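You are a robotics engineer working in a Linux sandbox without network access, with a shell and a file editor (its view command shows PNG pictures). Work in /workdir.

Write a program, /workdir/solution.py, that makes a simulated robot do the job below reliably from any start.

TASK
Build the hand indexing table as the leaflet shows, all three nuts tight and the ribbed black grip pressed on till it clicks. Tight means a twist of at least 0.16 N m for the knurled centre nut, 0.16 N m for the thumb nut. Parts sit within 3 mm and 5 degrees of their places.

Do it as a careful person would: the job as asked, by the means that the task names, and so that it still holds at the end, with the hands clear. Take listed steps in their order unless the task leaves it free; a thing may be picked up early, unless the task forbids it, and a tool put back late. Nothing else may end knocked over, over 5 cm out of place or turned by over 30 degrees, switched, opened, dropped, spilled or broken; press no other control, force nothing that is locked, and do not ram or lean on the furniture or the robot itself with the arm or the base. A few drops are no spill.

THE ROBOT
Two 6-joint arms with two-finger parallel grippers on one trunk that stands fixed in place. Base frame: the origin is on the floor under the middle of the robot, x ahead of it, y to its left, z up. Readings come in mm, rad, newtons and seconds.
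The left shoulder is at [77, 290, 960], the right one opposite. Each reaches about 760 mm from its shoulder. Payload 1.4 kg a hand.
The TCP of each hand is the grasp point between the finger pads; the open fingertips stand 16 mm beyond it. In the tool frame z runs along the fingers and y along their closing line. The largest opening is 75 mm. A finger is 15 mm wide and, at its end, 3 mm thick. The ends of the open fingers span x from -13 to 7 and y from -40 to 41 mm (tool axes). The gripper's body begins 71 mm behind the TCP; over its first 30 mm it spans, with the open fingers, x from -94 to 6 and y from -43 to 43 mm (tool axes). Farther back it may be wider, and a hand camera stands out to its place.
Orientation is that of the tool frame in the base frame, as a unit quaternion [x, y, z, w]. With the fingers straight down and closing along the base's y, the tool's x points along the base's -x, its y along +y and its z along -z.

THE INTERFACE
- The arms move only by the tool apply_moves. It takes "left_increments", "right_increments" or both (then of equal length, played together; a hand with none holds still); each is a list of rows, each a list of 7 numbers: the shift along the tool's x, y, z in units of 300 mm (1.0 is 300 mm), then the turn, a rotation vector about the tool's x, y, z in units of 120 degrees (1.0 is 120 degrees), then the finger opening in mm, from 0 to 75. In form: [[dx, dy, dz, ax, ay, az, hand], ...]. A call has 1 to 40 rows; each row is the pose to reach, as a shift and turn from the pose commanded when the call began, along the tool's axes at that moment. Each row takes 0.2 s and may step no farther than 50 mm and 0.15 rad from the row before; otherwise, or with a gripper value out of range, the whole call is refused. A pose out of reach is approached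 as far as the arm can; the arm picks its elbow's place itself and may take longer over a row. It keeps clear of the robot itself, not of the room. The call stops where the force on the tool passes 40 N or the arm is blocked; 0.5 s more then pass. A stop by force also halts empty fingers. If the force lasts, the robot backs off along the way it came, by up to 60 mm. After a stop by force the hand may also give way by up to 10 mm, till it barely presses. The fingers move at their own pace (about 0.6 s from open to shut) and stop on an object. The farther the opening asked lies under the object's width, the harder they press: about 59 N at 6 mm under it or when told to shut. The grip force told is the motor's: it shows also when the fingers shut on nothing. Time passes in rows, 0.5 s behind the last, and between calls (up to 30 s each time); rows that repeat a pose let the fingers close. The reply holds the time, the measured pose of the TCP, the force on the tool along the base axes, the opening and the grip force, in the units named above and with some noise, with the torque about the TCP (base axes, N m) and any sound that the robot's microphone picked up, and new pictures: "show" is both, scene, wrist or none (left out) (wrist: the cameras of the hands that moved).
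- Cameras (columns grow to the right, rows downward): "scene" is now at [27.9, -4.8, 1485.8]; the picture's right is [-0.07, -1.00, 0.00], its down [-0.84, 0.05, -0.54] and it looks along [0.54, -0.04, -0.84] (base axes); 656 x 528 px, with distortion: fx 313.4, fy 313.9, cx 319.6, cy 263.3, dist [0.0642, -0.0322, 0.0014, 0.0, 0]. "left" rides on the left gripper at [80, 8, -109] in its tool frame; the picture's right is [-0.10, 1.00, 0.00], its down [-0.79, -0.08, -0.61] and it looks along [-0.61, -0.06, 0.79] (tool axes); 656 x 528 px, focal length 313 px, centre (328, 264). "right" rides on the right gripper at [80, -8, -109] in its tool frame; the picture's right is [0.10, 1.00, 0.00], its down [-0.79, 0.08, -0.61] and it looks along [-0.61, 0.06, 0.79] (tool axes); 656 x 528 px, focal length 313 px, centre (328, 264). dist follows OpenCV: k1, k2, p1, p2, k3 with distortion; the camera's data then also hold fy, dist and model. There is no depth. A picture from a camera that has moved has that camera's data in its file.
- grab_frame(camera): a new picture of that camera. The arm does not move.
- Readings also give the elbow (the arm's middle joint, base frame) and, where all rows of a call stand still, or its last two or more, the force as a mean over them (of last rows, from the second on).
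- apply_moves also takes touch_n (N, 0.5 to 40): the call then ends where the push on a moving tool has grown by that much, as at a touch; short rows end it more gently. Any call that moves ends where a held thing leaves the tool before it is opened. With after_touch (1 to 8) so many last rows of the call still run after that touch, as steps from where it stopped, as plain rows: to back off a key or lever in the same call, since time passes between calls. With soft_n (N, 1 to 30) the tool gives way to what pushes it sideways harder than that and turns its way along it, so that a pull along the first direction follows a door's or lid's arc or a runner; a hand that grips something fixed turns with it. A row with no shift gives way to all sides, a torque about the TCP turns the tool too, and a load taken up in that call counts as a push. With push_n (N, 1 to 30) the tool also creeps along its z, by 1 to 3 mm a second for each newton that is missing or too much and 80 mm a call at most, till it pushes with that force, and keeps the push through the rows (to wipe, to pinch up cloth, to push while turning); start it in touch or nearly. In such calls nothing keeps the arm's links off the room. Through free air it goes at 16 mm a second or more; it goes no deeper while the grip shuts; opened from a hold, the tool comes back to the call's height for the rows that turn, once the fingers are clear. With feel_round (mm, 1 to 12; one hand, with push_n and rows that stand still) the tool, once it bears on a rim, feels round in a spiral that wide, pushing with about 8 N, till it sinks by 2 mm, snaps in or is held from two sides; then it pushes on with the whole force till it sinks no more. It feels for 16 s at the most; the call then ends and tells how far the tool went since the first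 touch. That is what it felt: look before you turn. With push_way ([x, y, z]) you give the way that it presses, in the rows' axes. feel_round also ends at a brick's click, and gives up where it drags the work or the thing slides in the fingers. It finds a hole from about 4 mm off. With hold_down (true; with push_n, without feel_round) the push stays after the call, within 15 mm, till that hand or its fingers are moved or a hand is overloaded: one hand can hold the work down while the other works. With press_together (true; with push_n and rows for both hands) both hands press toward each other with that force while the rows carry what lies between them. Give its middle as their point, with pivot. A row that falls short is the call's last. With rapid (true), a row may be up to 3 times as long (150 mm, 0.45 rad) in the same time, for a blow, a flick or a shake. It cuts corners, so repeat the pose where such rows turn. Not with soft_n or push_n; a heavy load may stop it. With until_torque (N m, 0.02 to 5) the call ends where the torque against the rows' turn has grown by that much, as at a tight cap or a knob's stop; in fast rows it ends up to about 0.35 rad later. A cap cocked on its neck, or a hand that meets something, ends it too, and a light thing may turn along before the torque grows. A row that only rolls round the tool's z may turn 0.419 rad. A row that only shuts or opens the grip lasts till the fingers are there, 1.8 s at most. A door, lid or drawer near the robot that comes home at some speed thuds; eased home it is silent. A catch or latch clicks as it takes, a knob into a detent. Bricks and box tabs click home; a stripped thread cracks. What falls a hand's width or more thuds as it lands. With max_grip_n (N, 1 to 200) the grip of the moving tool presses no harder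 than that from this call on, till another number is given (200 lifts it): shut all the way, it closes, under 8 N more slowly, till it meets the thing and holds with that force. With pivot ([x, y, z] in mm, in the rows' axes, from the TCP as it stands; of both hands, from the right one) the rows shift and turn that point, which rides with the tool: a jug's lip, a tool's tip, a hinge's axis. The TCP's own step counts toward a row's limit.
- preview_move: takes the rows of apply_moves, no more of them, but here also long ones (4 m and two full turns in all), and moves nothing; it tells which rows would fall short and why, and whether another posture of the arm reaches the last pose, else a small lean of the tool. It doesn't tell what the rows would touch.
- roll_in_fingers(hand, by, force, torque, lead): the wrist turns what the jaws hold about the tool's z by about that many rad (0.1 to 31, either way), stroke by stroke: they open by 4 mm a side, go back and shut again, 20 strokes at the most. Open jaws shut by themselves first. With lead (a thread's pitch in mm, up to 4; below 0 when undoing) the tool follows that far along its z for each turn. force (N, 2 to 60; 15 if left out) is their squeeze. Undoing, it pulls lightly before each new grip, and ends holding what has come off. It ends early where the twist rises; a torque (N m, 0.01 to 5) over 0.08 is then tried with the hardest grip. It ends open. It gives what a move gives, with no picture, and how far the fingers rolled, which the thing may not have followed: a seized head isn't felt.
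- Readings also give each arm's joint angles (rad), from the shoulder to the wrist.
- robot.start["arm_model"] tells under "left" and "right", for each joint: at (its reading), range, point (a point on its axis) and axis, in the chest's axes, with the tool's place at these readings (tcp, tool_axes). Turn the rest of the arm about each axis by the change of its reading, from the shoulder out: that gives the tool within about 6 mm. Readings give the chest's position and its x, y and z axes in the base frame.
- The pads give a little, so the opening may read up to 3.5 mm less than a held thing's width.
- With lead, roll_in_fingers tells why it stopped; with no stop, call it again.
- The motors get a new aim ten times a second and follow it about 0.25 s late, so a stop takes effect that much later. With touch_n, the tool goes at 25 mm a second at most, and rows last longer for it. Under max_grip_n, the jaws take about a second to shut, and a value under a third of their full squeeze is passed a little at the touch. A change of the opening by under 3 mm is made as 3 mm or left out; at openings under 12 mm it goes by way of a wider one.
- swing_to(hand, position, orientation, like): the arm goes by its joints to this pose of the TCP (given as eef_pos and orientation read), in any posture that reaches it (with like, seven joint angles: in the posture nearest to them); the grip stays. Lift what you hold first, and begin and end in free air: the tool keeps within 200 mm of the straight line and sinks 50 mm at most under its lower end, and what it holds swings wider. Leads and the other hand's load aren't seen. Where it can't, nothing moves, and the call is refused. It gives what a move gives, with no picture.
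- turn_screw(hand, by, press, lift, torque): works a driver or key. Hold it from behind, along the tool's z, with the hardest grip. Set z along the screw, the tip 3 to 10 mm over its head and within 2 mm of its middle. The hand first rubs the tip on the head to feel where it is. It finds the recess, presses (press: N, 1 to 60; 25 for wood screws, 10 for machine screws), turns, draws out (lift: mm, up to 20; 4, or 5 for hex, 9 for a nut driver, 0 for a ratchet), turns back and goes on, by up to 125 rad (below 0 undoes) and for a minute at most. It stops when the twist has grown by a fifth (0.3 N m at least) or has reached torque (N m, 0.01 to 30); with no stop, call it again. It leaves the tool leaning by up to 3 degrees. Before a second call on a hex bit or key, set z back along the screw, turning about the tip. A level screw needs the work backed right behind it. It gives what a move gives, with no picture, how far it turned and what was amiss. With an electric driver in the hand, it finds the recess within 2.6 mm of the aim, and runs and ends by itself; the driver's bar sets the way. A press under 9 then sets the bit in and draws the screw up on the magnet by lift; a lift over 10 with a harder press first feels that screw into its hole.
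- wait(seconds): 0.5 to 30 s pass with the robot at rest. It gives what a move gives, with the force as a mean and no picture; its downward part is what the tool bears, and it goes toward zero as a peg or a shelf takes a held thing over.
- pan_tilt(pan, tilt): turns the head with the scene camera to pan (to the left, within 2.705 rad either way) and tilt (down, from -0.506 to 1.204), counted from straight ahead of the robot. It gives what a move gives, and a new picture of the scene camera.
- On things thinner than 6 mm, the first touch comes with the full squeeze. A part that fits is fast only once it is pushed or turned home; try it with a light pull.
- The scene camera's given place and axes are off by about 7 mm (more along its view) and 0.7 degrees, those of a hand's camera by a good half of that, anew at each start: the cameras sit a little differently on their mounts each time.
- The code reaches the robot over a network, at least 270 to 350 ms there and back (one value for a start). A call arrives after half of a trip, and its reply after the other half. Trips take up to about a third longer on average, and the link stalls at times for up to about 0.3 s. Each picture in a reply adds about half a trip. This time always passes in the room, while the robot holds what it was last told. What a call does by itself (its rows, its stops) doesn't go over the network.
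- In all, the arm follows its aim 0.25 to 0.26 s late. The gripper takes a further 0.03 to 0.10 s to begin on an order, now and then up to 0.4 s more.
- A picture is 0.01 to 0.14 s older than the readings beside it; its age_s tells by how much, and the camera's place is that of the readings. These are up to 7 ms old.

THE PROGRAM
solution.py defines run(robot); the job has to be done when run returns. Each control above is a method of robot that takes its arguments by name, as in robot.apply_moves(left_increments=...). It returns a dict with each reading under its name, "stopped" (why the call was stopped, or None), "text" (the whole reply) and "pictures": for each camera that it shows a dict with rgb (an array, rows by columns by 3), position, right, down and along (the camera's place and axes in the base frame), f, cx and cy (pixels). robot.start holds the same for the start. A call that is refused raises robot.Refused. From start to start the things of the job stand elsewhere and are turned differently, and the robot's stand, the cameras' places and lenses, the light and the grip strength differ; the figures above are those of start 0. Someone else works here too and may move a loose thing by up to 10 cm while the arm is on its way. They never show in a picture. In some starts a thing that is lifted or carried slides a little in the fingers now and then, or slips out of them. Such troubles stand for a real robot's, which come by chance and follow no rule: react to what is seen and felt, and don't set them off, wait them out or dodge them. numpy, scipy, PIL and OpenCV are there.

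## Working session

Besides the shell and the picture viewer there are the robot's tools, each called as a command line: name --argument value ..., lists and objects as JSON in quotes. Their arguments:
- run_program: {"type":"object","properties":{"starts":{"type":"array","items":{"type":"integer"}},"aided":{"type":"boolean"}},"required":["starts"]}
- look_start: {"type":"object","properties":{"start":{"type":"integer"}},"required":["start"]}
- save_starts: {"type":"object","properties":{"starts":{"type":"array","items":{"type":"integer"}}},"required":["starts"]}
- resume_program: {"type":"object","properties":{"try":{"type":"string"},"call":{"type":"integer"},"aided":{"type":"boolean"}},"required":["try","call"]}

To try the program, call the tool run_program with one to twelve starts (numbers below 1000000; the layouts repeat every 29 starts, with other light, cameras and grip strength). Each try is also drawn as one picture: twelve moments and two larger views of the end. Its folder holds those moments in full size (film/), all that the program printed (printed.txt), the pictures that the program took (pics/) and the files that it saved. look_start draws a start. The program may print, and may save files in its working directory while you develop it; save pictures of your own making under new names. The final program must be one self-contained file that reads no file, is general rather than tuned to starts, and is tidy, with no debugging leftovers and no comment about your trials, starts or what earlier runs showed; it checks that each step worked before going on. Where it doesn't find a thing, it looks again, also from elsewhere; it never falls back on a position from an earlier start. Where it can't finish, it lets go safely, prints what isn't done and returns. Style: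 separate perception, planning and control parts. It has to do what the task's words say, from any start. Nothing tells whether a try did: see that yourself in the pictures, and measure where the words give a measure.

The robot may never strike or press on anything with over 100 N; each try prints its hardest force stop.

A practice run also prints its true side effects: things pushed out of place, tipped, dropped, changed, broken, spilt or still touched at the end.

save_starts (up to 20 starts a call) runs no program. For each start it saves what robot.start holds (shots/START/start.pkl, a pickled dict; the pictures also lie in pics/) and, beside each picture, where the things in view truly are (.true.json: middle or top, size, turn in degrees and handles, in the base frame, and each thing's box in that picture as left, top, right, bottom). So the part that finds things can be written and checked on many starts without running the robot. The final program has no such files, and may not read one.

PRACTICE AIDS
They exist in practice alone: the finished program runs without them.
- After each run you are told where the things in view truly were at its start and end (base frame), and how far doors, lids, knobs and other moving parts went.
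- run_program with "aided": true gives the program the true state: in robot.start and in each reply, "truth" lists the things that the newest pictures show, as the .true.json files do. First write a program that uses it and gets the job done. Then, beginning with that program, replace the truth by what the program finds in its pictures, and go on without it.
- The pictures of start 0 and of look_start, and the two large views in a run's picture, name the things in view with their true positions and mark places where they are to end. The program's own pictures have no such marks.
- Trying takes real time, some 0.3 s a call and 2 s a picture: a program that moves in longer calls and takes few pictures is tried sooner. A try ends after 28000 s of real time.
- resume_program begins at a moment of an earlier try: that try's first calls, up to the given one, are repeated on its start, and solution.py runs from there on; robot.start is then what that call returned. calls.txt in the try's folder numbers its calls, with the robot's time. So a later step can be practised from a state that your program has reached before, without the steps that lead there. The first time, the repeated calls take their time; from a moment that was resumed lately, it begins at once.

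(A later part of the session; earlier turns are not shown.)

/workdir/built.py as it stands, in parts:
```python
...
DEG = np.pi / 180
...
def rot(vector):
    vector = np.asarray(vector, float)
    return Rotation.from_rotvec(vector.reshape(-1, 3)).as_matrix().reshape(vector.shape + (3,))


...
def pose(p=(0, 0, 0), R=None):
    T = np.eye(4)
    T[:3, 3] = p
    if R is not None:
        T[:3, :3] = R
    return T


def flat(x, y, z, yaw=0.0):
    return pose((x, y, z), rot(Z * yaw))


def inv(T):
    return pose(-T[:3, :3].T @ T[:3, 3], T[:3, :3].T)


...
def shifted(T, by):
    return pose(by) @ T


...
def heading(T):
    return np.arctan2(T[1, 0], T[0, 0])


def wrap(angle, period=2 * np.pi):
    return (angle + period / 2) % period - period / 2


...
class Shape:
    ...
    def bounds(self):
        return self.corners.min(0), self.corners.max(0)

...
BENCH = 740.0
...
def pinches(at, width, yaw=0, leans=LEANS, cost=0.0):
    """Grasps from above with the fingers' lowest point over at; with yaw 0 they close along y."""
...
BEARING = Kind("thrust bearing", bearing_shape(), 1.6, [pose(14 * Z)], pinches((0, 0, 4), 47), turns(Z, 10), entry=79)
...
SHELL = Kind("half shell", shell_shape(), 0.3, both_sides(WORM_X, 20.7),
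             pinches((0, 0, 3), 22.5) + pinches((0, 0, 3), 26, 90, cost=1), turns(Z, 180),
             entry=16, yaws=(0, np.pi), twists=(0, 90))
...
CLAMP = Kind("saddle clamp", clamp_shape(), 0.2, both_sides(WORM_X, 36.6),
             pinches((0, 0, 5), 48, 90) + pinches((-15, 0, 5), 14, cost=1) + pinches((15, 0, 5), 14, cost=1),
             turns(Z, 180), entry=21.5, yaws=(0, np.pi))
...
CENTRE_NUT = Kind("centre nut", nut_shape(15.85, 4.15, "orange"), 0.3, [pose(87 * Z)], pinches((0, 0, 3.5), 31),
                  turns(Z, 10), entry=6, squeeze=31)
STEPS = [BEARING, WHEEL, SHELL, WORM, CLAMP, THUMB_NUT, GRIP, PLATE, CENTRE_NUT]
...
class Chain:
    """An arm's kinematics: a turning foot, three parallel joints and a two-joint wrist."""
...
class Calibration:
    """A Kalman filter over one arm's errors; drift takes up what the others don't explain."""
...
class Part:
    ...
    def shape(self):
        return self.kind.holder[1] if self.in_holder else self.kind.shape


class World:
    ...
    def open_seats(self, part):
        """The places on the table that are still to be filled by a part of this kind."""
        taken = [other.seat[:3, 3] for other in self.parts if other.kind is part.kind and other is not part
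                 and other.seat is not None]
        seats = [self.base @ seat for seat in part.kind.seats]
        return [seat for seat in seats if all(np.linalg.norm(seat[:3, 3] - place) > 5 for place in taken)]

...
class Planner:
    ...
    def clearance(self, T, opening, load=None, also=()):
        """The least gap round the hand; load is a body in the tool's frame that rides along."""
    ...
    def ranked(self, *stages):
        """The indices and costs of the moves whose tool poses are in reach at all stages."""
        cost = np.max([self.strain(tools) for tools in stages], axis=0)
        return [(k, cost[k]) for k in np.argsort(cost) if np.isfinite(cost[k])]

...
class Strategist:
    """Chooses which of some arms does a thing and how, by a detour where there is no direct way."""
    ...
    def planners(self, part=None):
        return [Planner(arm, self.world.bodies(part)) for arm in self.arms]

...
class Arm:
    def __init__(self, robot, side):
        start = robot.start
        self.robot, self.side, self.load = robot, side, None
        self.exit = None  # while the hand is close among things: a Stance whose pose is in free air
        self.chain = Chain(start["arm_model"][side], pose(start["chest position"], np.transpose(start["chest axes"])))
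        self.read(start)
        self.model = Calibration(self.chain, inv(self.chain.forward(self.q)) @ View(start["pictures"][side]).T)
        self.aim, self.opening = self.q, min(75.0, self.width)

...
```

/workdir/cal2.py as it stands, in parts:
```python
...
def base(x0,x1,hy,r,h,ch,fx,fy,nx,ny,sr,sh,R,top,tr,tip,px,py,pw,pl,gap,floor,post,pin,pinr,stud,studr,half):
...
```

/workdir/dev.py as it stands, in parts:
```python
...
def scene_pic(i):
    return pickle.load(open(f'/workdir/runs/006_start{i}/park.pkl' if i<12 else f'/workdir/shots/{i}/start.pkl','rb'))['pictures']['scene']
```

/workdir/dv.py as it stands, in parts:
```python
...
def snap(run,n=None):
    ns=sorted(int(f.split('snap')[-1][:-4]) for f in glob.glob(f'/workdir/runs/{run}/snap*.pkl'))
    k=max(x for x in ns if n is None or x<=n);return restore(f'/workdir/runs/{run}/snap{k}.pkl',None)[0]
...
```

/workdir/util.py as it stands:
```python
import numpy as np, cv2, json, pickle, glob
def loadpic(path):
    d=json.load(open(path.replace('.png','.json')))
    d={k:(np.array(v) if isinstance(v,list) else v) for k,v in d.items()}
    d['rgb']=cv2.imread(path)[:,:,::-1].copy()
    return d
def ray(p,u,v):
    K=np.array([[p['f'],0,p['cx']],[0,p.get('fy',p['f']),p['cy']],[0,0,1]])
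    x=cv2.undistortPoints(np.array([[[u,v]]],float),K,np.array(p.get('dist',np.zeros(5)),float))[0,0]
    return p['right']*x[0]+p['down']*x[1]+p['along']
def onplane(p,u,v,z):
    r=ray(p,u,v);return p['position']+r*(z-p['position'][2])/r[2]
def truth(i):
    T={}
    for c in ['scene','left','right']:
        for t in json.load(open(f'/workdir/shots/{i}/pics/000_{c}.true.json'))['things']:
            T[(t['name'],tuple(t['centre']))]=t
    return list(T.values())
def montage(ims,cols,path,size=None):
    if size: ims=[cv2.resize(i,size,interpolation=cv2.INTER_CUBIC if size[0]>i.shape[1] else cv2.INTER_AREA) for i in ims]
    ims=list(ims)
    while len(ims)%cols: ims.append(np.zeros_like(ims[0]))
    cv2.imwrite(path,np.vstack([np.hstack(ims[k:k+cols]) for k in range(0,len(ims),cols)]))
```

View /workdir/m.png

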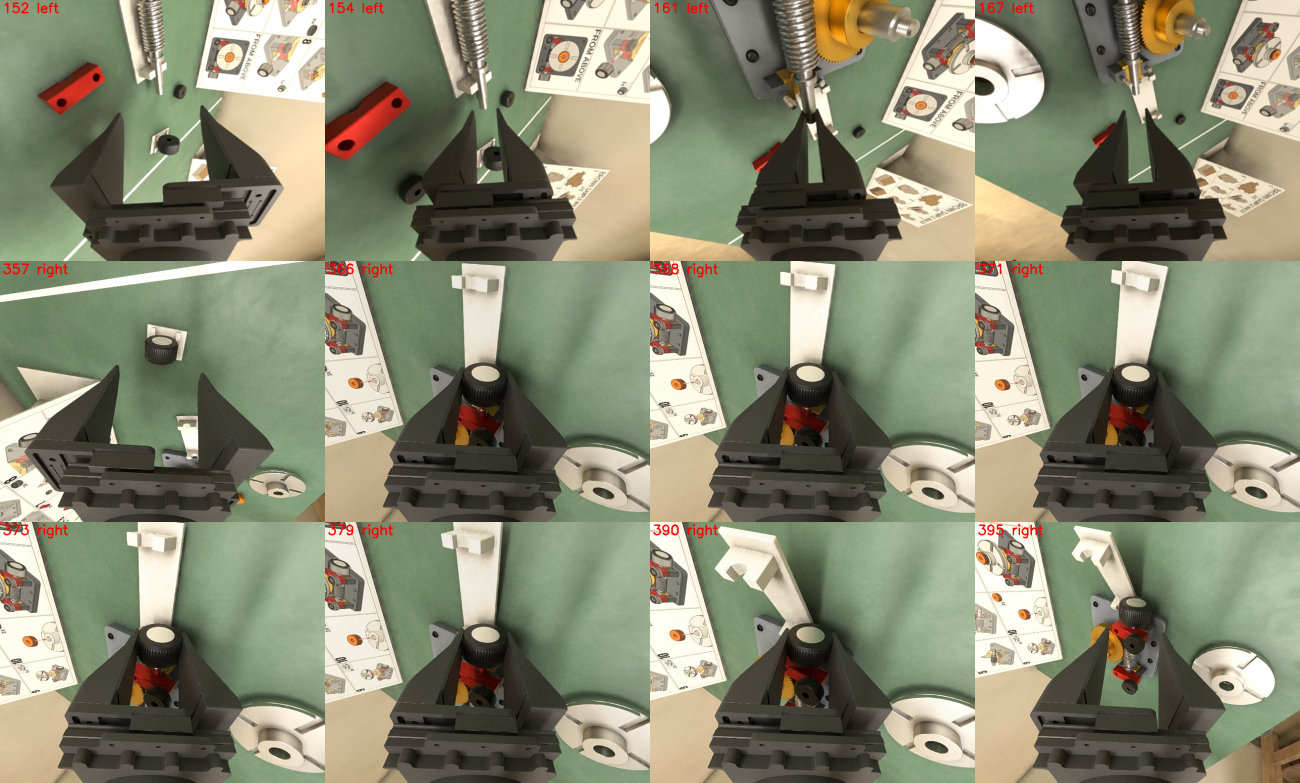

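run_program --starts '[21,22,23,24,25,26,27,28]'

```text
start 21: the program ran to its end; ended at 1276 s after 450 calls; force stops 0; side effects: none; picture: runs/028_start21/film.png
truly, at the start (base frame, mm): thrust bearing middle [426.0, -3.0, 748.0], turned -106.0 degrees; worm wheel middle [533.0, 345.0, 755.0], turned 118.0 degrees; slotted face plate middle [304.0, 206.0, 753.0], turned 144.0 degrees; worm shaft middle [494.0, -32.0, 760.0], turned 7.0 degrees; half shell middle [349.0, 0.0, 748.0], turned -58.0 degrees; saddle clamp middle [324.0, -213.0, 748.0], turned -101.0 degrees; half shell middle [316.0, 105.0, 748.0], turned 127.0 degrees; saddle clamp middle [620.0, -17.0, 748.0], turned 103.0 degrees; thumb nut middle [342.0, -114.0, 747.0], turned 118.0 degrees; thumb nut middle [532.0, -243.0, 747.0], turned 20.0 degrees; knurled centre nut middle [618.0, 117.0, 747.0], turned -10.0 degrees; ribbed hand grip middle [592.0, -182.0, 764.0], turned -98.0 degrees; sample gear middle [405.0, -338.0, 749.0], turned -90.0 degrees; worm holder middle [494.0, -22.0, 751.0], turned -86.0 degrees; knob holder middle [591.0, -183.0, 744.0], turned -98.0 degrees; brown sample mailer left inner wall middle [400.0, -437.0, 741.0], turned to 0.0 degrees (shut 90.0, open 0.0)
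truly, at the end (base frame, mm): thrust bearing middle [505.0, 124.0, 762.0], turned -84.0 degrees; worm wheel middle [505.0, 123.0, 786.0], turned 100.0 degrees; slotted face plate middle [505.0, 123.0, 814.0], turned 0.0 degrees; worm shaft middle [461.0, 114.0, 777.0], turned -180.0 degrees; half shell middle [461.0, 167.0, 769.0], turned -90.0 degrees; saddle clamp middle [461.0, 79.0, 785.0], turned -90.0 degrees; half shell middle [461.0, 79.0, 769.0], turned 90.0 degrees; saddle clamp middle [461.0, 167.0, 785.0], turned 91.0 degrees; thumb nut middle [444.0, 167.0, 800.0], turned 4.0 degrees; thumb nut middle [444.0, 79.0, 800.0], turned 177.0 degrees; knurled centre nut middle [505.0, 123.0, 834.0], turned -63.0 degrees; ribbed hand grip middle [461.0, 51.0, 777.0], turned 0.0 degrees; brown sample mailer left front ear middle [315.0, -513.0, 741.0], turned to -0.0 degrees (shut 90.0, open 0.0); brown sample mailer left inner wall middle [400.0, -437.0, 741.0], turned to 0.0 degrees (shut 90.0, open 0.0); brown sample mailer left wall top middle [400.0, -470.0, 741.0], turned to 0.0 degrees (shut 90.0, open 0.0); brown sample mailer left outer wall middle [400.0, -504.0, 741.0], turned to -0.0 degrees (shut 90.0, open 0.0)
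truly, parts that move: brown sample mailer left inner wall turns from 90 (shut) to 0 (open) degrees: 0 at the start, 0 to 0 on the way, 0 at the end; brown sample mailer left front ear turns from 90 (shut) to 0 (open) degrees: -0 at the start, -0 to -0 on the way, -0 at the end; brown sample mailer left wall top turns from 90 (shut) to 0 (open) degrees: 0 at the start, 0 to 0 on the way, 0 at the end; brown sample mailer left outer wall turns from 90 (shut) to 0 (open) degrees: -0 at the start, -0 to -0 on the way, -0 at the end
saddle clamp: as it truly lies, it can't be taken in the way that was planned
The table is built.

start 22: the program ran to its end; ended at 290 s after 105 calls; force stops 0; side effects: none; picture: runs/028_start22/film.png
truly, at the start (base frame, mm): thrust bearing middle [513.0, -78.0, 748.0], turned 91.0 degrees; worm wheel middle [519.0, 321.0, 755.0], turned 16.0 degrees; slotted face plate middle [374.0, 320.0, 753.0], turned -109.0 degrees; worm shaft middle [715.0, -61.0, 760.0], turned -4.0 degrees; half shell middle [437.0, 71.0, 748.0], turned 125.0 degrees; saddle clamp middle [388.0, 147.0, 748.0], turned -146.0 degrees; half shell middle [459.0, 141.0, 748.0], turned -30.0 degrees; saddle clamp middle [325.0, 162.0, 748.0], turned 161.0 degrees; thumb nut middle [358.0, -162.0, 747.0], turned -4.0 degrees; thumb nut middle [430.0, -224.0, 747.0], turned 138.0 degrees; knurled centre nut middle [494.0, 232.0, 747.0], turned -55.0 degrees; ribbed hand grip middle [594.0, -53.0, 764.0], turned -55.0 degrees; sample gear middle [455.0, -338.0, 749.0], turned -90.0 degrees; knob holder middle [595.0, -54.0, 744.0], turned -55.0 degrees; brown sample mailer left inner wall middle [450.0, -437.0, 741.0], turned to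 0.0 degrees (shut 90.0, open 0.0)
truly, at the end (base frame, mm): thrust bearing middle [555.0, 123.0, 762.0], turned 119.0 degrees; worm wheel middle [555.0, 123.0, 786.0], turned -47.0 degrees; slotted face plate middle [374.0, 320.0, 753.0], turned -109.0 degrees; worm shaft middle [715.0, -61.0, 760.0], turned -4.0 degrees; half shell middle [512.0, 167.0, 769.0], turned 90.0 degrees; saddle clamp middle [388.0, 147.0, 748.0], turned -146.0 degrees; half shell middle [459.0, 141.0, 748.0], turned -30.0 degrees; saddle clamp middle [325.0, 162.0, 748.0], turned 161.0 degrees; thumb nut middle [358.0, -162.0, 747.0], turned -4.0 degrees; thumb nut middle [430.0, -224.0, 747.0], turned 138.0 degrees; knurled centre nut middle [494.0, 232.0, 747.0], turned -55.0 degrees; ribbed hand grip middle [594.0, -53.0, 764.0], turned -55.0 degrees; brown sample mailer left front ear middle [365.0, -513.0, 741.0], turned to -0.0 degrees (shut 90.0, open 0.0); brown sample mailer left inner wall middle [450.0, -437.0, 741.0], turned to 0.0 degrees (shut 90.0, open 0.0); brown sample mailer left wall top middle [450.0, -470.0, 741.0], turned to 0.0 degrees (shut 90.0, open 0.0); brown sample mailer left outer wall middle [450.0, -504.0, 741.0], turned to -0.0 degrees (shut 90.0, open 0.0)
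truly, parts that move: brown sample mailer left inner wall turns from 90 (shut) to 0 (open) degrees: 0 at the start, 0 to 0 on the way, 0 at the end; brown sample mailer left front ear turns from 90 (shut) to 0 (open) degrees: -0 at the start, -0 to -0 on the way, -0 at the end; brown sample mailer left wall top turns from 90 (shut) to 0 (open) degrees: 0 at the start, 0 to 0 on the way, 0 at the end; brown sample mailer left outer wall turns from 90 (shut) to 0 (open) degrees: -0 at the start, -0 to -0 on the way, -0 at the end
half shell: there is no way to take it
half shell: there is no way to take it
half shell: there is no way to take it
half shell: there is no way to take it
half shell: there is no way to take it
half shell: there is no way to take it
half shell: there is no way to take it
Not fitted: half shell, worm shaft, saddle clamp, saddle clamp, thumb nut, thumb nut, hand grip, face plate, centre nut

start 23: the program ran to its end; ended at 1240 s after 453 calls; force stops 0; side effects: none; picture: runs/028_start23/film.png
truly, at the start (base frame, mm): thrust bearing middle [345.0, 180.0, 748.0], turned 143.0 degrees; worm wheel middle [396.0, 285.0, 755.0], turned -106.0 degrees; slotted face plate middle [597.0, 163.0, 753.0], turned 135.0 degrees; worm shaft middle [568.0, -113.0, 760.0], turned -32.0 degrees; half shell middle [470.0, 110.0, 748.0], turned -105.0 degrees; saddle clamp middle [446.0, 9.0, 748.0], turned 76.0 degrees; half shell middle [446.0, -162.0, 748.0], turned -155.0 degrees; saddle clamp middle [448.0, -58.0, 748.0], turned 113.0 degrees; thumb nut middle [476.0, -241.0, 747.0], turned -159.0 degrees; thumb nut middle [488.0, 156.0, 747.0], turned -108.0 degrees; knurled centre nut middle [382.0, -16.0, 747.0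], turned 25.0 degrees; ribbed hand grip middle [572.0, -291.0, 764.0], turned -120.0 degrees; worm holder middle [574.0, -105.0, 751.0], turned -125.0 degrees; knob holder middle [571.0, -292.0, 744.0], turned -120.0 degrees; sample gear middle [455.0, -438.0, 749.0], turned -90.0 degrees
truly, at the end (base frame, mm): thrust bearing middle [555.0, 23.0, 762.0], turned 144.0 degrees; worm wheel middle [555.0, 23.0, 786.0], turned -126.0 degrees; slotted face plate middle [555.0, 23.0, 814.0], turned 90.0 degrees; worm shaft middle [511.0, 14.0, 777.0], turned 180.0 degrees; half shell middle [511.0, 67.0, 769.0], turned -90.0 degrees; saddle clamp middle [511.0, -21.0, 785.0], turned 91.0 degrees; half shell middle [511.0, -21.0, 769.0], turned -90.0 degrees; saddle clamp middle [511.0, 67.0, 785.0], turned 90.0 degrees; thumb nut middle [494.0, -21.0, 800.0], turned -14.0 degrees; thumb nut middle [494.0, 67.0, 800.0], turned 8.0 degrees; knurled centre nut middle [555.0, 23.0, 834.0], turned -55.0 degrees; ribbed hand grip middle [511.0, -49.0, 777.0], turned 0.0 degrees; sample gear middle [455.0, -438.0, 749.0], turned -90.0 degrees; brown sample mailer left front ear middle [365.0, -613.0, 741.0], turned to -0.0 degrees (shut 90.0, open 0.0); brown sample mailer left inner wall middle [450.0, -537.0, 741.0], turned to 0.0 degrees (shut 90.0, open 0.0); brown sample mailer left wall top middle [450.0, -570.0, 741.0], turned to 0.0 degrees (shut 90.0, open 0.0)
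truly, parts that move: brown sample mailer left front ear turns from 90 (shut) to 0 (open) degrees: -0 at the start, -0 to -0 on the way, -0 at the end; brown sample mailer left inner wall turns from 90 (shut) to 0 (open) degrees: 0 at the start, 0 to 0 on the way, 0 at the end; brown sample mailer left wall top turns from 90 (shut) to 0 (open) degrees: 0 at the start, 0 to 0 on the way, 0 at the end
The table is built.

start 24: the program ran to its end; ended at 1261 s after 444 calls; force stops 0; side effects: none; picture: runs/028_start24/film.png
truly, at the start (base frame, mm): thrust bearing middle [480.0, 239.0, 748.0], turned -41.0 degrees; worm wheel middle [316.0, 363.0, 755.0], turned -29.0 degrees; slotted face plate middle [362.0, 96.0, 753.0], turned 139.0 degrees; worm shaft middle [548.0, -59.0, 760.0], turned -2.0 degrees; half shell middle [511.0, -191.0, 748.0], turned 27.0 degrees; saddle clamp middle [624.0, 8.0, 748.0], turned -173.0 degrees; half shell middle [607.0, 149.0, 748.0], turned -67.0 degrees; saddle clamp middle [487.0, -67.0, 748.0], turned 29.0 degrees; thumb nut middle [288.0, -37.0, 747.0], turned 170.0 degrees; thumb nut middle [312.0, -148.0, 747.0], turned -133.0 degrees; knurled centre nut middle [409.0, 315.0, 747.0], turned 155.0 degrees; ribbed hand grip middle [383.0, -42.0, 764.0], turned -126.0 degrees; knob holder middle [382.0, -43.0, 744.0], turned -126.0 degrees; worm holder middle [549.0, -49.0, 751.0], turned -95.0 degrees; sample gear middle [405.0, -338.0, 749.0], turned -90.0 degrees
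truly, at the end (base frame, mm): thrust bearing middle [505.0, 123.0, 762.0], turned 118.0 degrees; worm wheel middle [505.0, 123.0, 786.0], turned -159.0 degrees; slotted face plate middle [505.0, 123.0, 814.0], turned 90.0 degrees; worm shaft middle [461.0, 114.0, 777.0], turned 180.0 degrees; half shell middle [461.0, 79.0, 769.0], turned 90.0 degrees; saddle clamp middle [461.0, 167.0, 785.0], turned 90.0 degrees; half shell middle [461.0, 167.0, 769.0], turned -90.0 degrees; saddle clamp middle [461.0, 79.0, 785.0], turned 90.0 degrees; thumb nut middle [444.0, 167.0, 800.0], turned -24.0 degrees; thumb nut middle [444.0, 79.0, 800.0], turned 121.0 degrees; knurled centre nut middle [505.0, 123.0, 834.0], turned 71.0 degrees; ribbed hand grip middle [461.0, 51.0, 777.0], turned 0.0 degrees; brown sample mailer left front ear middle [314.0, -513.0, 741.0], turned to -0.0 degrees (shut 90.0, open 0.0); brown sample mailer left inner wall middle [400.0, -437.0, 741.0], turned to 0.0 degrees (shut 90.0, open 0.0); brown sample mailer left wall top middle [400.0, -470.0, 741.0], turned to 0.0 degrees (shut 90.0, open 0.0); sample gear middle [405.0, -338.0, 749.0], turned -90.0 degrees
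truly, parts that move: brown sample mailer left front ear turns from 90 (shut) to 0 (open) degrees: -0 at the start, -0 to -0 on the way, -0 at the end; brown sample mailer left inner wall turns from 90 (shut) to 0 (open) degrees: 0 at the start, 0 to 0 on the way, 0 at the end; brown sample mailer left wall top turns from 90 (shut) to 0 (open) degrees: 0 at the start, 0 to 0 on the way, 0 at the end; brown sample mailer left outer wall turns from 90 (shut) to 0 (open) degrees: -0 at the start, -0 to -0 on the way, -0 at the end
The table is built.

start 25: the program ran to its end; ended at 1254 s after 460 calls; force stops 0; side effects: none; picture: runs/028_start25/film.png
truly, at the start (base frame, mm): thrust bearing middle [600.0, 248.0, 748.0], turned 142.0 degrees; worm wheel middle [477.0, 260.0, 755.0], turned -122.0 degrees; slotted face plate middle [605.0, 376.0, 753.0], turned 180.0 degrees; worm shaft middle [650.0, 11.0, 760.0], turned -12.0 degrees; half shell middle [380.0, 261.0, 748.0], turned 90.0 degrees; saddle clamp middle [490.0, -35.0, 748.0], turned -75.0 degrees; half shell middle [399.0, 109.0, 748.0], turned -77.0 degrees; saddle clamp middle [344.0, 79.0, 748.0], turned 8.0 degrees; thumb nut middle [463.0, -142.0, 747.0], turned 134.0 degrees; thumb nut middle [348.0, 173.0, 747.0], turned -77.0 degrees; knurled centre nut middle [456.0, 132.0, 747.0], turned -16.0 degrees; ribbed hand grip middle [558.0, -151.0, 764.0], turned -97.0 degrees; brown sample mailer left front ear middle [365.0, -513.0, 741.0], turned to -0.0 degrees (shut 90.0, open 0.0); brown sample mailer left inner wall middle [450.0, -437.0, 741.0], turned to 0.0 degrees (shut 90.0, open 0.0); sample gear middle [455.0, -338.0, 749.0], turned -90.0 degrees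; brown sample mailer left wall top middle [450.0, -470.0, 741.0], turned to 0.0 degrees (shut 90.0, open 0.0)
truly, at the end (base frame, mm): worm wheel middle [555.0, 123.0, 786.0], turned -134.0 degrees; slotted face plate middle [555.0, 123.0, 814.0], turned -180.0 degrees; worm shaft middle [511.0, 114.0, 777.0], turned 180.0 degrees; half shell middle [512.0, 167.0, 769.0], turned 90.0 degrees; saddle clamp middle [511.0, 79.0, 785.0], turned -90.0 degrees; half shell middle [511.0, 79.0, 769.0], turned -90.0 degrees; saddle clamp middle [512.0, 167.0, 785.0], turned 90.0 degrees; thumb nut middle [494.0, 79.0, 800.0], turned -75.0 degrees; thumb nut middle [494.0, 167.0, 800.0], turned 55.0 degrees; knurled centre nut middle [555.0, 123.0, 834.0], turned -141.0 degrees; ribbed hand grip middle [511.0, 51.0, 777.0], turned 0.0 degrees; brown sample mailer left front ear middle [365.0, -513.0, 741.0], turned to -0.0 degrees (shut 90.0, open 0.0); brown sample mailer left inner wall middle [450.0, -437.0, 741.0], turned to 0.0 degrees (shut 90.0, open 0.0); brown sample mailer left wall top middle [450.0, -470.0, 741.0], turned to 0.0 degrees (shut 90.0, open 0.0); brown sample mailer left outer wall middle [450.0, -504.0, 741.0], turned to -0.0 degrees (shut 90.0, open 0.0); sample gear middle [455.0, -338.0, 749.0], turned -90.0 degrees
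truly, parts that move: brown sample mailer left front ear turns from 90 (shut) to 0 (open) degrees: -0 at the start, -0 to -0 on the way, -0 at the end; brown sample mailer left inner wall turns from 90 (shut) to 0 (open) degrees: 0 at the start, 0 to 0 on the way, 0 at the end; brown sample mailer left wall top turns from 90 (shut) to 0 (open) degrees: 0 at the start, 0 to 0 on the way, 0 at the end; brown sample mailer left outer wall turns from 90 (shut) to 0 (open) degrees: -0 at the start, -0 to -0 on the way, -0 at the end
The table is built.

start 26: the program ran to its end; ended at 389 s after 170 calls; force stops 0; side effects: wt worm is still touched; picture: runs/028_start26/film.png
truly, at the start (base frame, mm): thrust bearing middle [292.0, 191.0, 748.0], turned 147.0 degrees; worm wheel middle [267.0, 297.0, 755.0], turned 156.0 degrees; slotted face plate middle [449.0, 282.0, 753.0], turned 156.0 degrees; worm shaft middle [524.0, 10.0, 760.0], turned -14.0 degrees; half shell middle [304.0, -1.0, 748.0], turned -158.0 degrees; saddle clamp middle [233.0, -172.0, 748.0], turned 43.0 degrees; half shell middle [568.0, -233.0, 748.0], turned -100.0 degrees; saddle clamp middle [535.0, 178.0, 748.0], turned -13.0 degrees; thumb nut middle [419.0, 100.0, 747.0], turned -157.0 degrees; thumb nut middle [314.0, -115.0, 747.0], turned -32.0 degrees; knurled centre nut middle [236.0, 86.0, 747.0], turned 142.0 degrees; ribbed hand grip middle [382.0, -32.0, 764.0], turned -125.0 degrees; knob holder middle [382.0, -33.0, 744.0], turned -125.0 degrees; sample gear middle [355.0, -288.0, 749.0], turned -90.0 degrees; worm holder middle [527.0, 20.0, 751.0], turned -107.0 degrees; brown sample mailer left inner wall middle [350.0, -387.0, 741.0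], turned to 0.0 degrees (shut 90.0, open 0.0)
truly, at the end (base frame, mm): worm wheel middle [455.0, 173.0, 786.0], turned -170.0 degrees; slotted face plate middle [449.0, 282.0, 753.0], turned 156.0 degrees; worm shaft middle [455.0, 119.0, 804.0], turned 163.0 degrees; half shell middle [411.0, 217.0, 769.0], turned -90.0 degrees; saddle clamp middle [233.0, -172.0, 748.0], turned 43.0 degrees; half shell middle [412.0, 129.0, 769.0], turned -90.0 degrees; saddle clamp middle [535.0, 178.0, 748.0], turned -13.0 degrees; thumb nut middle [419.0, 100.0, 747.0], turned -157.0 degrees; thumb nut middle [314.0, -115.0, 747.0], turned -32.0 degrees; knurled centre nut middle [236.0, 86.0, 747.0], turned 142.0 degrees; ribbed hand grip middle [382.0, -32.0, 764.0], turned -125.0 degrees; knob holder middle [382.0, -33.0, 744.0], turned -125.0 degrees; worm holder middle [527.0, 19.0, 751.0], turned -108.0 degrees; brown sample mailer left front ear middle [264.0, -463.0, 741.0], turned to -0.0 degrees (shut 90.0, open 0.0); hand table leaflet middle [690.0, 144.0, 873.0], turned -87.0 degrees; brown sample mailer left wall top middle [350.0, -420.0, 741.0], turned to 0.0 degrees (shut 90.0, open 0.0)
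truly, parts that move: brown sample mailer left inner wall turns from 90 (shut) to 0 (open) degrees: 0 at the start, 0 to 0 on the way, 0 at the end; brown sample mailer left front ear turns from 90 (shut) to 0 (open) degrees: -0 at the start, -0 to -0 on the way, -0 at the end; brown sample mailer left outer wall turns from 90 (shut) to 0 (open) degrees: -0 at the start, -0 to -0 on the way, -0 at the end; brown sample mailer left wall top turns from 90 (shut) to 0 (open) degrees: 0 at the start, 0 to 0 on the way, 0 at the end; brown sample mailer left lid wing turns from 90 (shut) to 0 (open) degrees: 0 at the start, 0 to 0 on the way, 0 at the end; brown sample mailer left back ear turns from 90 (shut) to 0 (open) degrees: 0 at the start, 0 to 0 on the way, 0 at the end
worm shaft: it isn't seen in the fingers
worm shaft: there is no place to lay it down
worm shaft: there is no place to lay it down
worm shaft: there is no place to lay it down
worm shaft: there is no place to lay it down
worm shaft: there is no place to lay it down
worm shaft: there is no place to lay it down
Not fitted: worm shaft, saddle clamp, saddle clamp, thumb nut, thumb nut, hand grip, face plate, centre nut

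start 27: the program ran to its end; ended at 311 s after 116 calls; force stops 0; side effects: none; picture: runs/028_start27/film.png
truly, at the start (base frame, mm): thrust bearing middle [573.0, 116.0, 748.0], turned 101.0 degrees; worm wheel middle [389.0, 263.0, 755.0], turned -143.0 degrees; slotted face plate middle [569.0, 210.0, 753.0], turned 178.0 degrees; worm shaft middle [555.0, -179.0, 760.0], turned -6.0 degrees; half shell middle [406.0, 34.0, 748.0], turned -49.0 degrees; saddle clamp middle [442.0, -127.0, 748.0], turned -72.0 degrees; half shell middle [312.0, -306.0, 748.0], turned 115.0 degrees; saddle clamp middle [359.0, 103.0, 748.0], turned -32.0 degrees; thumb nut middle [400.0, -31.0, 747.0], turned -60.0 degrees; thumb nut middle [600.0, -311.0, 747.0], turned 15.0 degrees; knurled centre nut middle [350.0, -76.0, 747.0], turned -100.0 degrees; ribbed hand grip middle [424.0, -312.0, 764.0], turned -71.0 degrees; knob holder middle [425.0, -313.0, 744.0], turned -71.0 degrees; sample gear middle [405.0, -438.0, 749.0], turned -90.0 degrees; worm holder middle [556.0, -169.0, 751.0], turned -99.0 degrees; brown sample mailer left inner wall middle [400.0, -537.0, 741.0], turned to 0.0 degrees (shut 90.0, open 0.0)
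truly, at the end (base frame, mm): thrust bearing middle [505.0, 23.0, 762.0], turned 91.0 degrees; worm wheel middle [505.0, 23.0, 786.0], turned 89.0 degrees; slotted face plate middle [569.0, 210.0, 753.0], turned 178.0 degrees; worm shaft middle [555.0, -179.0, 760.0], turned -6.0 degrees; half shell middle [406.0, 34.0, 748.0], turned -49.0 degrees; saddle clamp middle [442.0, -127.0, 748.0], turned -72.0 degrees; half shell middle [461.0, -21.0, 769.0], turned 90.0 degrees; saddle clamp middle [359.0, 103.0, 748.0], turned -32.0 degrees; thumb nut middle [400.0, -31.0, 747.0], turned -60.0 degrees; thumb nut middle [600.0, -311.0, 747.0], turned 15.0 degrees; knurled centre nut middle [350.0, -76.0, 747.0], turned -100.0 degrees; ribbed hand grip middle [424.0, -312.0, 764.0], turned -71.0 degrees; sample gear middle [405.0, -438.0, 749.0], turned -90.0 degrees; brown sample mailer left inner wall middle [400.0, -537.0, 741.0], turned to 0.0 degrees (shut 90.0, open 0.0); brown sample mailer left front ear middle [314.0, -613.0, 741.0], turned to -0.0 degrees (shut 90.0, open 0.0); brown sample mailer left wall top middle [400.0, -570.0, 741.0], turned to 0.0 degrees (shut 90.0, open 0.0)
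truly, parts that move: brown sample mailer left inner wall turns from 90 (shut) to 0 (open) degrees: 0 at the start, 0 to 0 on the way, 0 at the end; brown sample mailer left front ear turns from 90 (shut) to 0 (open) degrees: -0 at the start, -0 to -0 on the way, -0 at the end; brown sample mailer left wall top turns from 90 (shut) to 0 (open) degrees: 0 at the start, 0 to 0 on the way, 0 at the end
worm wheel: the left arm stopped: stopped in row 5 (left hand): the held thing left the tool; the commanded pose is now the measured one
worm wheel: it isn't where it was
half shell: there is no way to take it
half shell: there is no way to take it
half shell: there is no way to take it
half shell: there is no way to take it
half shell: there is no way to take it
half shell: there is no way to take it
half shell: there is no way to take it
Not fitted: half shell, worm shaft, saddle clamp, saddle clamp, thumb nut, thumb nut, hand grip, face plate, centre nut

start 28: the program ran to its end; ended at 344 s after 123 calls; force stops 0; side effects: none; picture: runs/028_start28/film.png
truly, at the start (base frame, mm): thrust bearing middle [280.0, 88.0, 748.0], turned 145.0 degrees; worm wheel middle [313.0, 218.0, 755.0], turned -147.0 degrees; slotted face plate middle [487.0, 221.0, 753.0], turned -76.0 degrees; worm shaft middle [594.0, -226.0, 760.0], turned -32.0 degrees; half shell middle [372.0, 81.0, 748.0], turned 26.0 degrees; saddle clamp middle [336.0, -350.0, 748.0], turned -11.0 degrees; half shell middle [246.0, -177.0, 748.0], turned -25.0 degrees; saddle clamp middle [385.0, -130.0, 748.0], turned -178.0 degrees; thumb nut middle [454.0, -209.0, 747.0], turned -68.0 degrees; thumb nut middle [371.0, -217.0, 747.0], turned 66.0 degrees; knurled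 centre nut middle [244.0, -42.0, 747.0], turned -175.0 degrees; ribbed hand grip middle [562.0, -349.0, 764.0], turned -123.0 degrees; sample gear middle [355.0, -488.0, 749.0], turned -90.0 degrees; knob holder middle [562.0, -350.0, 744.0], turned -123.0 degrees; worm holder middle [600.0, -218.0, 751.0], turned -125.0 degrees; brown sample mailer left inner wall middle [350.0, -587.0, 741.0], turned to 0.0 degrees (shut 90.0, open 0.0)
truly, at the end (base frame, mm): thrust bearing middle [455.0, -27.0, 762.0], turned -124.0 degrees; worm wheel middle [455.0, -27.0, 786.0], turned -62.0 degrees; slotted face plate middle [487.0, 221.0, 753.0], turned -76.0 degrees; worm shaft middle [594.0, -226.0, 760.0], turned -32.0 degrees; half shell middle [411.0, 17.0, 769.0], turned 90.0 degrees; saddle clamp middle [336.0, -350.0, 748.0], turned -11.0 degrees; half shell middle [246.0, -177.0, 748.0], turned -25.0 degrees; saddle clamp middle [385.0, -130.0, 748.0], turned -178.0 degrees; thumb nut middle [454.0, -209.0, 747.0], turned -68.0 degrees; thumb nut middle [371.0, -217.0, 747.0], turned 66.0 degrees; knurled centre nut middle [244.0, -42.0, 747.0], turned -175.0 degrees; ribbed hand grip middle [562.0, -349.0, 764.0], turned -123.0 degrees; sample gear middle [355.0, -488.0, 749.0], turned -90.0 degrees; brown sample mailer left inner wall middle [350.0, -587.0, 741.0], turned to 0.0 degrees (shut 90.0, open 0.0); brown sample mailer left wall top middle [350.0, -620.0, 741.0], turned to 0.0 degrees (shut 90.0, open 0.0); brown sample mailer left front ear middle [265.0, -663.0, 741.0], turned to -0.0 degrees (shut 90.0, open 0.0)
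truly, parts that move: brown sample mailer left inner wall turns from 90 (shut) to 0 (open) degrees: 0 at the start, 0 to 0 on the way, 0 at the end; brown sample mailer left wall top turns from 90 (shut) to 0 (open) degrees: 0 at the start, 0 to 0 on the way, 0 at the end; brown sample mailer left outer wall turns from 90 (shut) to 0 (open) degrees: -0 at the start, -0 to -0 on the way, -0 at the end; brown sample mailer left front ear turns from 90 (shut) to 0 (open) degrees: -0 at the start, -0 to -0 on the way, -0 at the end
half shell: as it truly lies, it can't be taken in the way that was planned
half shell: as it truly lies, it can't be taken in the way that was planned
half shell: there is no way to take it
half shell: there is no way to take it
half shell: there is no way to take it
half shell: there is no way to take it
half shell: there is no way to take it
Not fitted: half shell, worm shaft, saddle clamp, saddle clamp, thumb nut, thumb nut, hand grip, face plate, centre nut
```

```bash
cd /workdir; export OMP_NUM_THREADS=1 OPENBLAS_NUM_THREADS=1; rm -f o0*.jpg; cat > mklay.py <<'E'
from dv import *
from util import truth
NAMES={'thrust bearing':'thrust bearing','worm wheel':'worm wheel','slotted face plate':'face plate','worm shaft':'worm shaft','half shell':'half shell','saddle clamp':'saddle clamp','thumb nut':'thumb nut','knurled centre nut':'centre nut','ribbed hand grip':'hand grip'}
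def true_pose(t):
    n=NAMES[t['name']];y=t['yaw']*DEG+(np.pi/2 if n in('hand grip','half shell','saddle clamp') else 0)
    T=flat(*t['centre'][:2],t['centre'][2] if n in('worm shaft','hand grip') else 740,y)
    return T@pose([0,10,0]) if n=='worm shaft' else T
runs={int(d.split('start')[-1])%29:os.path.basename(d) for d in sorted(glob.glob('runs/02[5-8]_*'))}
out={}
for i in range(29):
    n=min(int(f.split('snap')[-1][:-4]) for f in glob.glob(f'runs/{runs[i]}/snap*.pkl'));J=snap(runs[i],n);W=J.world
    B=flat(round((W.base[0,3]-5)/50)*50+5,round((W.base[1,3]-23)/50)*50+23,740);L=B@inv(W.base)@W.leaflet
    items=[(NAMES[t['name']],true_pose(t)) for t in truth(i) if t['name'] in NAMES]
    fix=B@inv(W.base);errs=[]
    for p in W.parts:
        if p.T is None: errs.append(p.kind.name+' MISSING');continue
        T=min((T for n,T in items if n==p.kind.name),key=lambda T:np.linalg.norm((fix@p.T-T)[:2,3]));d=np.linalg.norm((fix@p.T-T)[:2,3])
        a=wrap(heading(fix@p.T)-heading(T),np.pi)/DEG if p.kind.yaws!=(0,0) else 0
        if d>9 or abs(a)>15: errs.append(f'{p.kind.name} {d:.0f}mm {a:.0f}deg')
    out[i]=dict(base=B,leaflet=L,items=items,gear=B@pose([-100,-461,0]))
    print(i,runs[i],len(items),B[:2,3],'leaf',(L-B)[:2,3].round(),round(heading(L)/DEG),errs)
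pickle.dump(out,open('lay29.pkl','wb'))
E
python3 mklay.py
```

```text
0 025_start0 12 [555.  23.] leaf [150.  58.] 1 []
1 026_start30 12 [455. -27.] leaf [186.  81.] -4 []
2 025_start2 12 [455. 123.] leaf [195.  12.] 5 ['half shell 2mm 88deg']
3 026_start32 12 [455. 123.] leaf [187. -21.] -3 ['half shell 1mm 84deg']
4 027_start4 12 [555. 123.] leaf [197. -64.] 3 ['worm wheel 11mm 0deg', 'half shell 5mm 84deg', 'half shell 5mm -31deg']
5 026_start34 12 [455. 173.] leaf [ 163. -128.] 5 []
6 027_start6 12 [555.  73.] leaf [183.  26.] 3 ['half shell 3mm -88deg', 'half shell 3mm -78deg']
7 026_start36 12 [455.  73.] leaf [165. -16.] -1 ['half shell 1mm -80deg', 'half shell 5mm 84deg', 'face plate 9mm 0deg']
8 027_start8 12 [505. -27.] leaf [133. -69.] 3 ['half shell 5mm -87deg', 'saddle clamp 12mm 5deg', 'thumb nut 9mm 0deg', 'face plate 9mm 0deg']
9 027_start9 12 [505.  73.] leaf [171. -23.] 14 ['half shell 1mm -86deg', 'half shell 5mm 82deg']
10 026_start39 12 [555.  23.] leaf [ 167. -121.] 3 ['half shell 3mm -89deg']
11 026_start40 12 [555. 123.] leaf [143. 101.] 0 ['half shell 5mm 79deg']
12 027_start12 12 [555. 173.] leaf [165. -10.] 8 []
13 026_start42 12 [455. 123.] leaf [174.  14.] -3 []
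14 025_start14 12 [505.  23.] leaf [182.  -9.] 4 ['half shell 4mm -75deg', 'face plate 10mm 0deg']
15 026_start44 12 [455.  73.] leaf [153.  34.] 1 ['half shell 4mm 79deg']
16 027_start16 12 [505.  73.] leaf [176. -82.] -3 ['half shell 2mm 88deg', 'half shell 1mm -89deg']
17 025_start17 12 [455.  23.] leaf [118.  94.] -2 ['half shell 2mm 86deg']
18 027_start18 12 [505.  23.] leaf [186. -58.] 6 ['half shell 3mm -89deg']
19 027_start19 12 [455.  23.] leaf [182.  70.] -6 ['half shell 3mm 82deg']
20 027_start20 12 [505.  73.] leaf [182. -33.] -7 ['half shell 4mm 80deg', 'hand grip 6mm -19deg']
21 028_start21 12 [505. 123.] leaf [173. -68.] 5 ['half shell 3mm 80deg']
22 028_start22 12 [555. 123.] leaf [130.   1.] 4 ['worm shaft 451mm 7deg']
23 028_start23 12 [555.  23.] leaf [174.  45.] 12 ['half shell 2mm 88deg']
24 028_start24 12 [505. 123.] leaf [203.  45.] 3 []
25 028_start25 12 [555. 123.] leaf [176.  68.] -4 []
26 028_start26 12 [455. 173.] leaf [145. -39.] 3 ['half shell 10mm 10deg']
27 028_start27 12 [505.  23.] leaf [187. -93.] -2 ['half shell 3mm -25deg', 'face plate 11mm 0deg']
28 028_start28 12 [455. -27.] leaf [143.  88.] 9 []
```

```bash
cd /workdir; export OMP_NUM_THREADS=1 OPENBLAS_NUM_THREADS=1; cat > lw.py <<'E'
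# offline worlds of the 29 layouts
from dv import *
LAY=pickle.load(open('/workdir/lay29.pkl','rb'));KIND={k.name:k for k in STEPS}
lean=lambda T:int(round(np.arccos(min(1,-T[2,2]))/DEG))
def world(i):
    d=pickle.load(open(f'/workdir/shots/{i}/start.pkl','rb'));L=LAY[i];W=World();W.base,W.leaflet=L['base'],L['leaflet']
    arms=[types.SimpleNamespace(side=s,model=Calibration(Chain(d['arm_model'][s],pose(d['chest position'])),np.eye(4))) for s in('left','right')]
    for n,T in L['items']:
        k=KIND[n];p=[p for p in W.parts if p.kind is k and p.T is None][0];p.T=T;p.in_holder=k.holder is not None;p.rest=pose(BENCH*Z)@(pose(k.holder[2]*Z) if k.holder else k.rests[0])
    return W,arms
def build_upto(W,kind):
    for q in W.parts:
        if STEPS.index(q.kind)<STEPS.index(kind):
            if q.in_holder: W.clutter.append((q.kind.holder[0],q.T))
            q.in_holder=False;q.seat=q.T=W.open_seats(q)[0];q.fitted=True
E
cat > t15.py <<'E'
from lw import *
cases=((4,(640,121)),(6,(678,-38)),(6,(632,84)),(7,(668,-212)),(8,(577,31)),(8,(585,-60)),(9,(581,27)),(11,(640,122)),(12,(761,-100)),(18,(466,-47)),(22,(459,141)),(27,(406,34)),(28,(246,-177)))
for i,xy in cases:
  for early in(1,0):
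    W,arms=world(i);p=min(W.parts,key=lambda p:np.linalg.norm(p.T[:2,3]-xy));kind=p.kind
    if not early: build_upto(W,kind)
    top=kind.shape.bounds[1][2]
    lines={BEARING:[((0,0),47,0)],SHELL:[((0,0),22.5,0),((0,0),26,90)],CLAMP:[((0,0),48,90),((-17,0),14,0),((17,0),14,0),((0,0),14,0)],CENTRE_NUT:[((0,0),31,0)]}[kind]
    out=[]
    for name,skews,tilts in(('plain',[0],[0]),('tilt12',[0],[-12,12]),('tilt24',[0],[-24,24]),('skew15',[-15,15],[0,-12,12]),('skew30',[-30,30],[0,-12,12])):
      if name[0]=='s' and kind.yaws==(0,0): continue
      best=(-9,)
      for P in Strategist(W,arms).planners(p):
        for at,w,yaw in lines:
          for sk in skews:
            for ti in tilts:
              for g in pinches((0,0,0),w,0,np.arange(-20,61,5)):
                G=flat(*at,top-7,(yaw+sk)*DEG)@pose(R=rot(X*ti*DEG))@g.T
                tools=p.T@kind.same@G
                for k,c in P.ranked(tools,shifted(tools,15*Z))[::1 if len(tools)<5 else 2]:
                    op=w*np.cos(sk*DEG)+12*abs(np.sin(sk*DEG))+8
                    cl=P.clearance(tools[k],op)
                    if cl>best[0]: best=(round(cl,1),P.arm.side[0],w,lean(tools[k]))
      out.append(f'{name} {best}'.replace('np.float64',''))
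    print(i,kind.name[-5:],'early' if early else 'late ','rel',(p.T-W.base)[:2,3].round(),*out,flush=True)
E
time python3 t15.py
```

```text
4 aring early rel [85. -2.] plain ((1.9), 'l', 47, 35) tilt12 ((3.8), 'l', 47, 41) tilt24 ((-2.2), 'l', 47, 50)
4 aring late  rel [85. -2.] plain ((1.9), 'l', 47, 35) tilt12 ((3.8), 'l', 47, 41) tilt24 ((-2.2), 'l', 47, 50)
6 shell early rel [ 123. -111.] plain (-9,) tilt12 ((-5.0), 'r', 26, 51) tilt24 ((1.8), 'r', 22.5, 50) skew15 ((-5.0), 'r', 26, 51) skew30 ((5.1), 'r', 22.5, 46)
6 shell late  rel [ 123. -111.] plain (-9,) tilt12 ((-5.0), 'r', 26, 51) tilt24 ((1.8), 'r', 22.5, 50) skew15 ((-5.0), 'r', 26, 51) skew30 ((5.1), 'r', 22.5, 46)
6 shell early rel [77. 11.] plain ((-5.2), 'l', 26, 30) tilt12 ((4.6), 'l', 26, 37) tilt24 ((-1.2), 'l', 22.5, 24) skew15 ((0.6), 'l', 26, 40) skew30 ((2.8), 'l', 22.5, 28)
6 shell late  rel [77. 11.] plain ((-1.8), 'l', 26, 40) tilt12 ((4.6), 'l', 26, 37) tilt24 ((-1.2), 'l', 22.5, 24) skew15 ((0.6), 'l', 26, 35) skew30 ((2.8), 'l', 22.5, 28)
7 shell early rel [ 214. -285.] plain ((1.6), 'r', 26, 45) tilt12 ((5.4), 'r', 22.5, 46) tilt24 ((1.9), 'r', 22.5, 38) skew15 ((9.1), 'r', 22.5, 45) skew30 ((9.1), 'r', 22.5, 45)
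7 shell late  rel [ 214. -285.] plain ((1.6), 'r', 26, 45) tilt12 ((5.4), 'r', 22.5, 46) tilt24 ((1.9), 'r', 22.5, 38) skew15 ((9.1), 'r', 22.5, 45) skew30 ((9.1), 'r', 22.5, 45)
8 shell early rel [72. 58.] plain ((1.9), 'l', 22.5, 25) tilt12 ((4.5), 'l', 22.5, 46) tilt24 ((1.9), 'l', 22.5, 38) skew15 ((5.4), 'l', 22.5, 25) skew30 ((7.4), 'l', 22.5, 25)
8 shell late  rel [72. 58.] plain ((1.9), 'l', 22.5, 25) tilt12 ((4.5), 'l', 22.5, 46) tilt24 ((1.9), 'l', 22.5, 38) skew15 ((5.4), 'l', 22.5, 25) skew30 ((7.4), 'l', 22.5, 25)
8 e nut early rel [ 80. -33.] plain ((4.9), 'r', 31, 25) tilt12 ((2.5), 'r', 31, 46) tilt24 ((-1.9), 'l', 31, 50)
8 e nut late  rel [ 80. -33.] plain ((0.1), 'r', 31, 40) tilt12 ((2.5), 'r', 31, 46) tilt24 ((-1.9), 'l', 31, 50)
9 e nut early rel [ 76. -46.] plain ((5.4), 'l', 31, 25) tilt12 ((2.5), 'r', 31, 46) tilt24 ((-1.9), 'l', 31, 50)
9 e nut late  rel [ 76. -46.] plain ((-0.3), 'r', 31, 40) tilt12 ((1.1), 'r', 31, 41) tilt24 ((-1.9), 'l', 31, 50)
11 clamp early rel [85. -1.] plain ((3.3), 'l', 14, 35) tilt12 ((3.9), 'l', 14, 37) tilt24 ((2.0), 'l', 14, 31) skew15 ((8.5), 'l', 14, 40) skew30 ((5.3), 'l', 14, 46)
11 clamp late  rel [85. -1.] plain ((3.3), 'l', 14, 35) tilt12 ((3.9), 'l', 14, 37) tilt24 ((0.8), 'l', 14, 31) skew15 ((8.4), 'l', 14, 40) skew30 ((5.2), 'l', 14, 28)
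12 clamp early rel [ 206. -273.] plain (-9,) tilt12 (-9,) tilt24 (-9,) skew15 (-9,) skew30 (-9,)
12 clamp late  rel [ 206. -273.] plain (-9,) tilt12 (-9,) tilt24 (-9,) skew15 (-9,) skew30 (-9,)
18 clamp early rel [-39. -70.] plain ((2.0), 'r', 48, 35) tilt12 ((2.1), 'r', 48, 37) tilt24 ((1.2), 'r', 14, 26) skew15 ((2.0), 'r', 48, 37) skew30 ((2.1), 'r', 48, 41)
18 clamp late  rel [-39. -70.] plain ((2.8), 'r', 48, 40) tilt12 ((2.1), 'r', 48, 37) tilt24 ((1.2), 'r', 14, 26) skew15 ((2.5), 'r', 48, 40) skew30 ((2.1), 'r', 48, 41)
22 shell early rel [-96.  18.] plain ((3.4), 'l', 26, 45) tilt12 ((5.0), 'r', 26, 41) tilt24 ((1.9), 'l', 22.5, 38) skew15 ((5.7), 'l', 26, 40) skew30 ((9.1), 'r', 26, 40)
22 shell late  rel [-96.  18.] plain ((3.4), 'l', 26, 45) tilt12 ((5.0), 'r', 26, 41) tilt24 ((1.9), 'l', 22.5, 38) skew15 ((5.7), 'l', 26, 40) skew30 ((9.1), 'r', 26, 40)
27 shell early rel [-99.  11.] plain ((4.5), 'r', 22.5, 45) tilt12 ((5.4), 'r', 22.5, 46) tilt24 ((1.9), 'l', 22.5, 38) skew15 ((6.4), 'r', 22.5, 45) skew30 ((9.1), 'r', 22.5, 45)
27 shell late  rel [-99.  11.] plain ((4.5), 'r', 22.5, 45) tilt12 ((5.4), 'r', 22.5, 46) tilt24 ((1.9), 'l', 22.5, 38) skew15 ((6.4), 'r', 22.5, 45) skew30 ((9.1), 'r', 22.5, 45)
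28 shell early rel [-209. -150.] plain ((9.1), 'l', 22.5, 45) tilt12 ((5.4), 'l', 22.5, 46) tilt24 ((1.9), 'l', 22.5, 42) skew15 ((9.1), 'l', 22.5, 40) skew30 ((9.1), 'r', 26, 35)
28 shell late  rel [-209. -150.] plain ((9.1), 'l', 22.5, 45) tilt12 ((5.4), 'l', 22.5, 46) tilt24 ((1.9), 'l', 22.5, 42) skew15 ((9.1), 'l', 22.5, 40) skew30 ((9.1), 'r', 26, 35)
real	0m51.500s
user	0m51.371s
sys	0m0.091s
```

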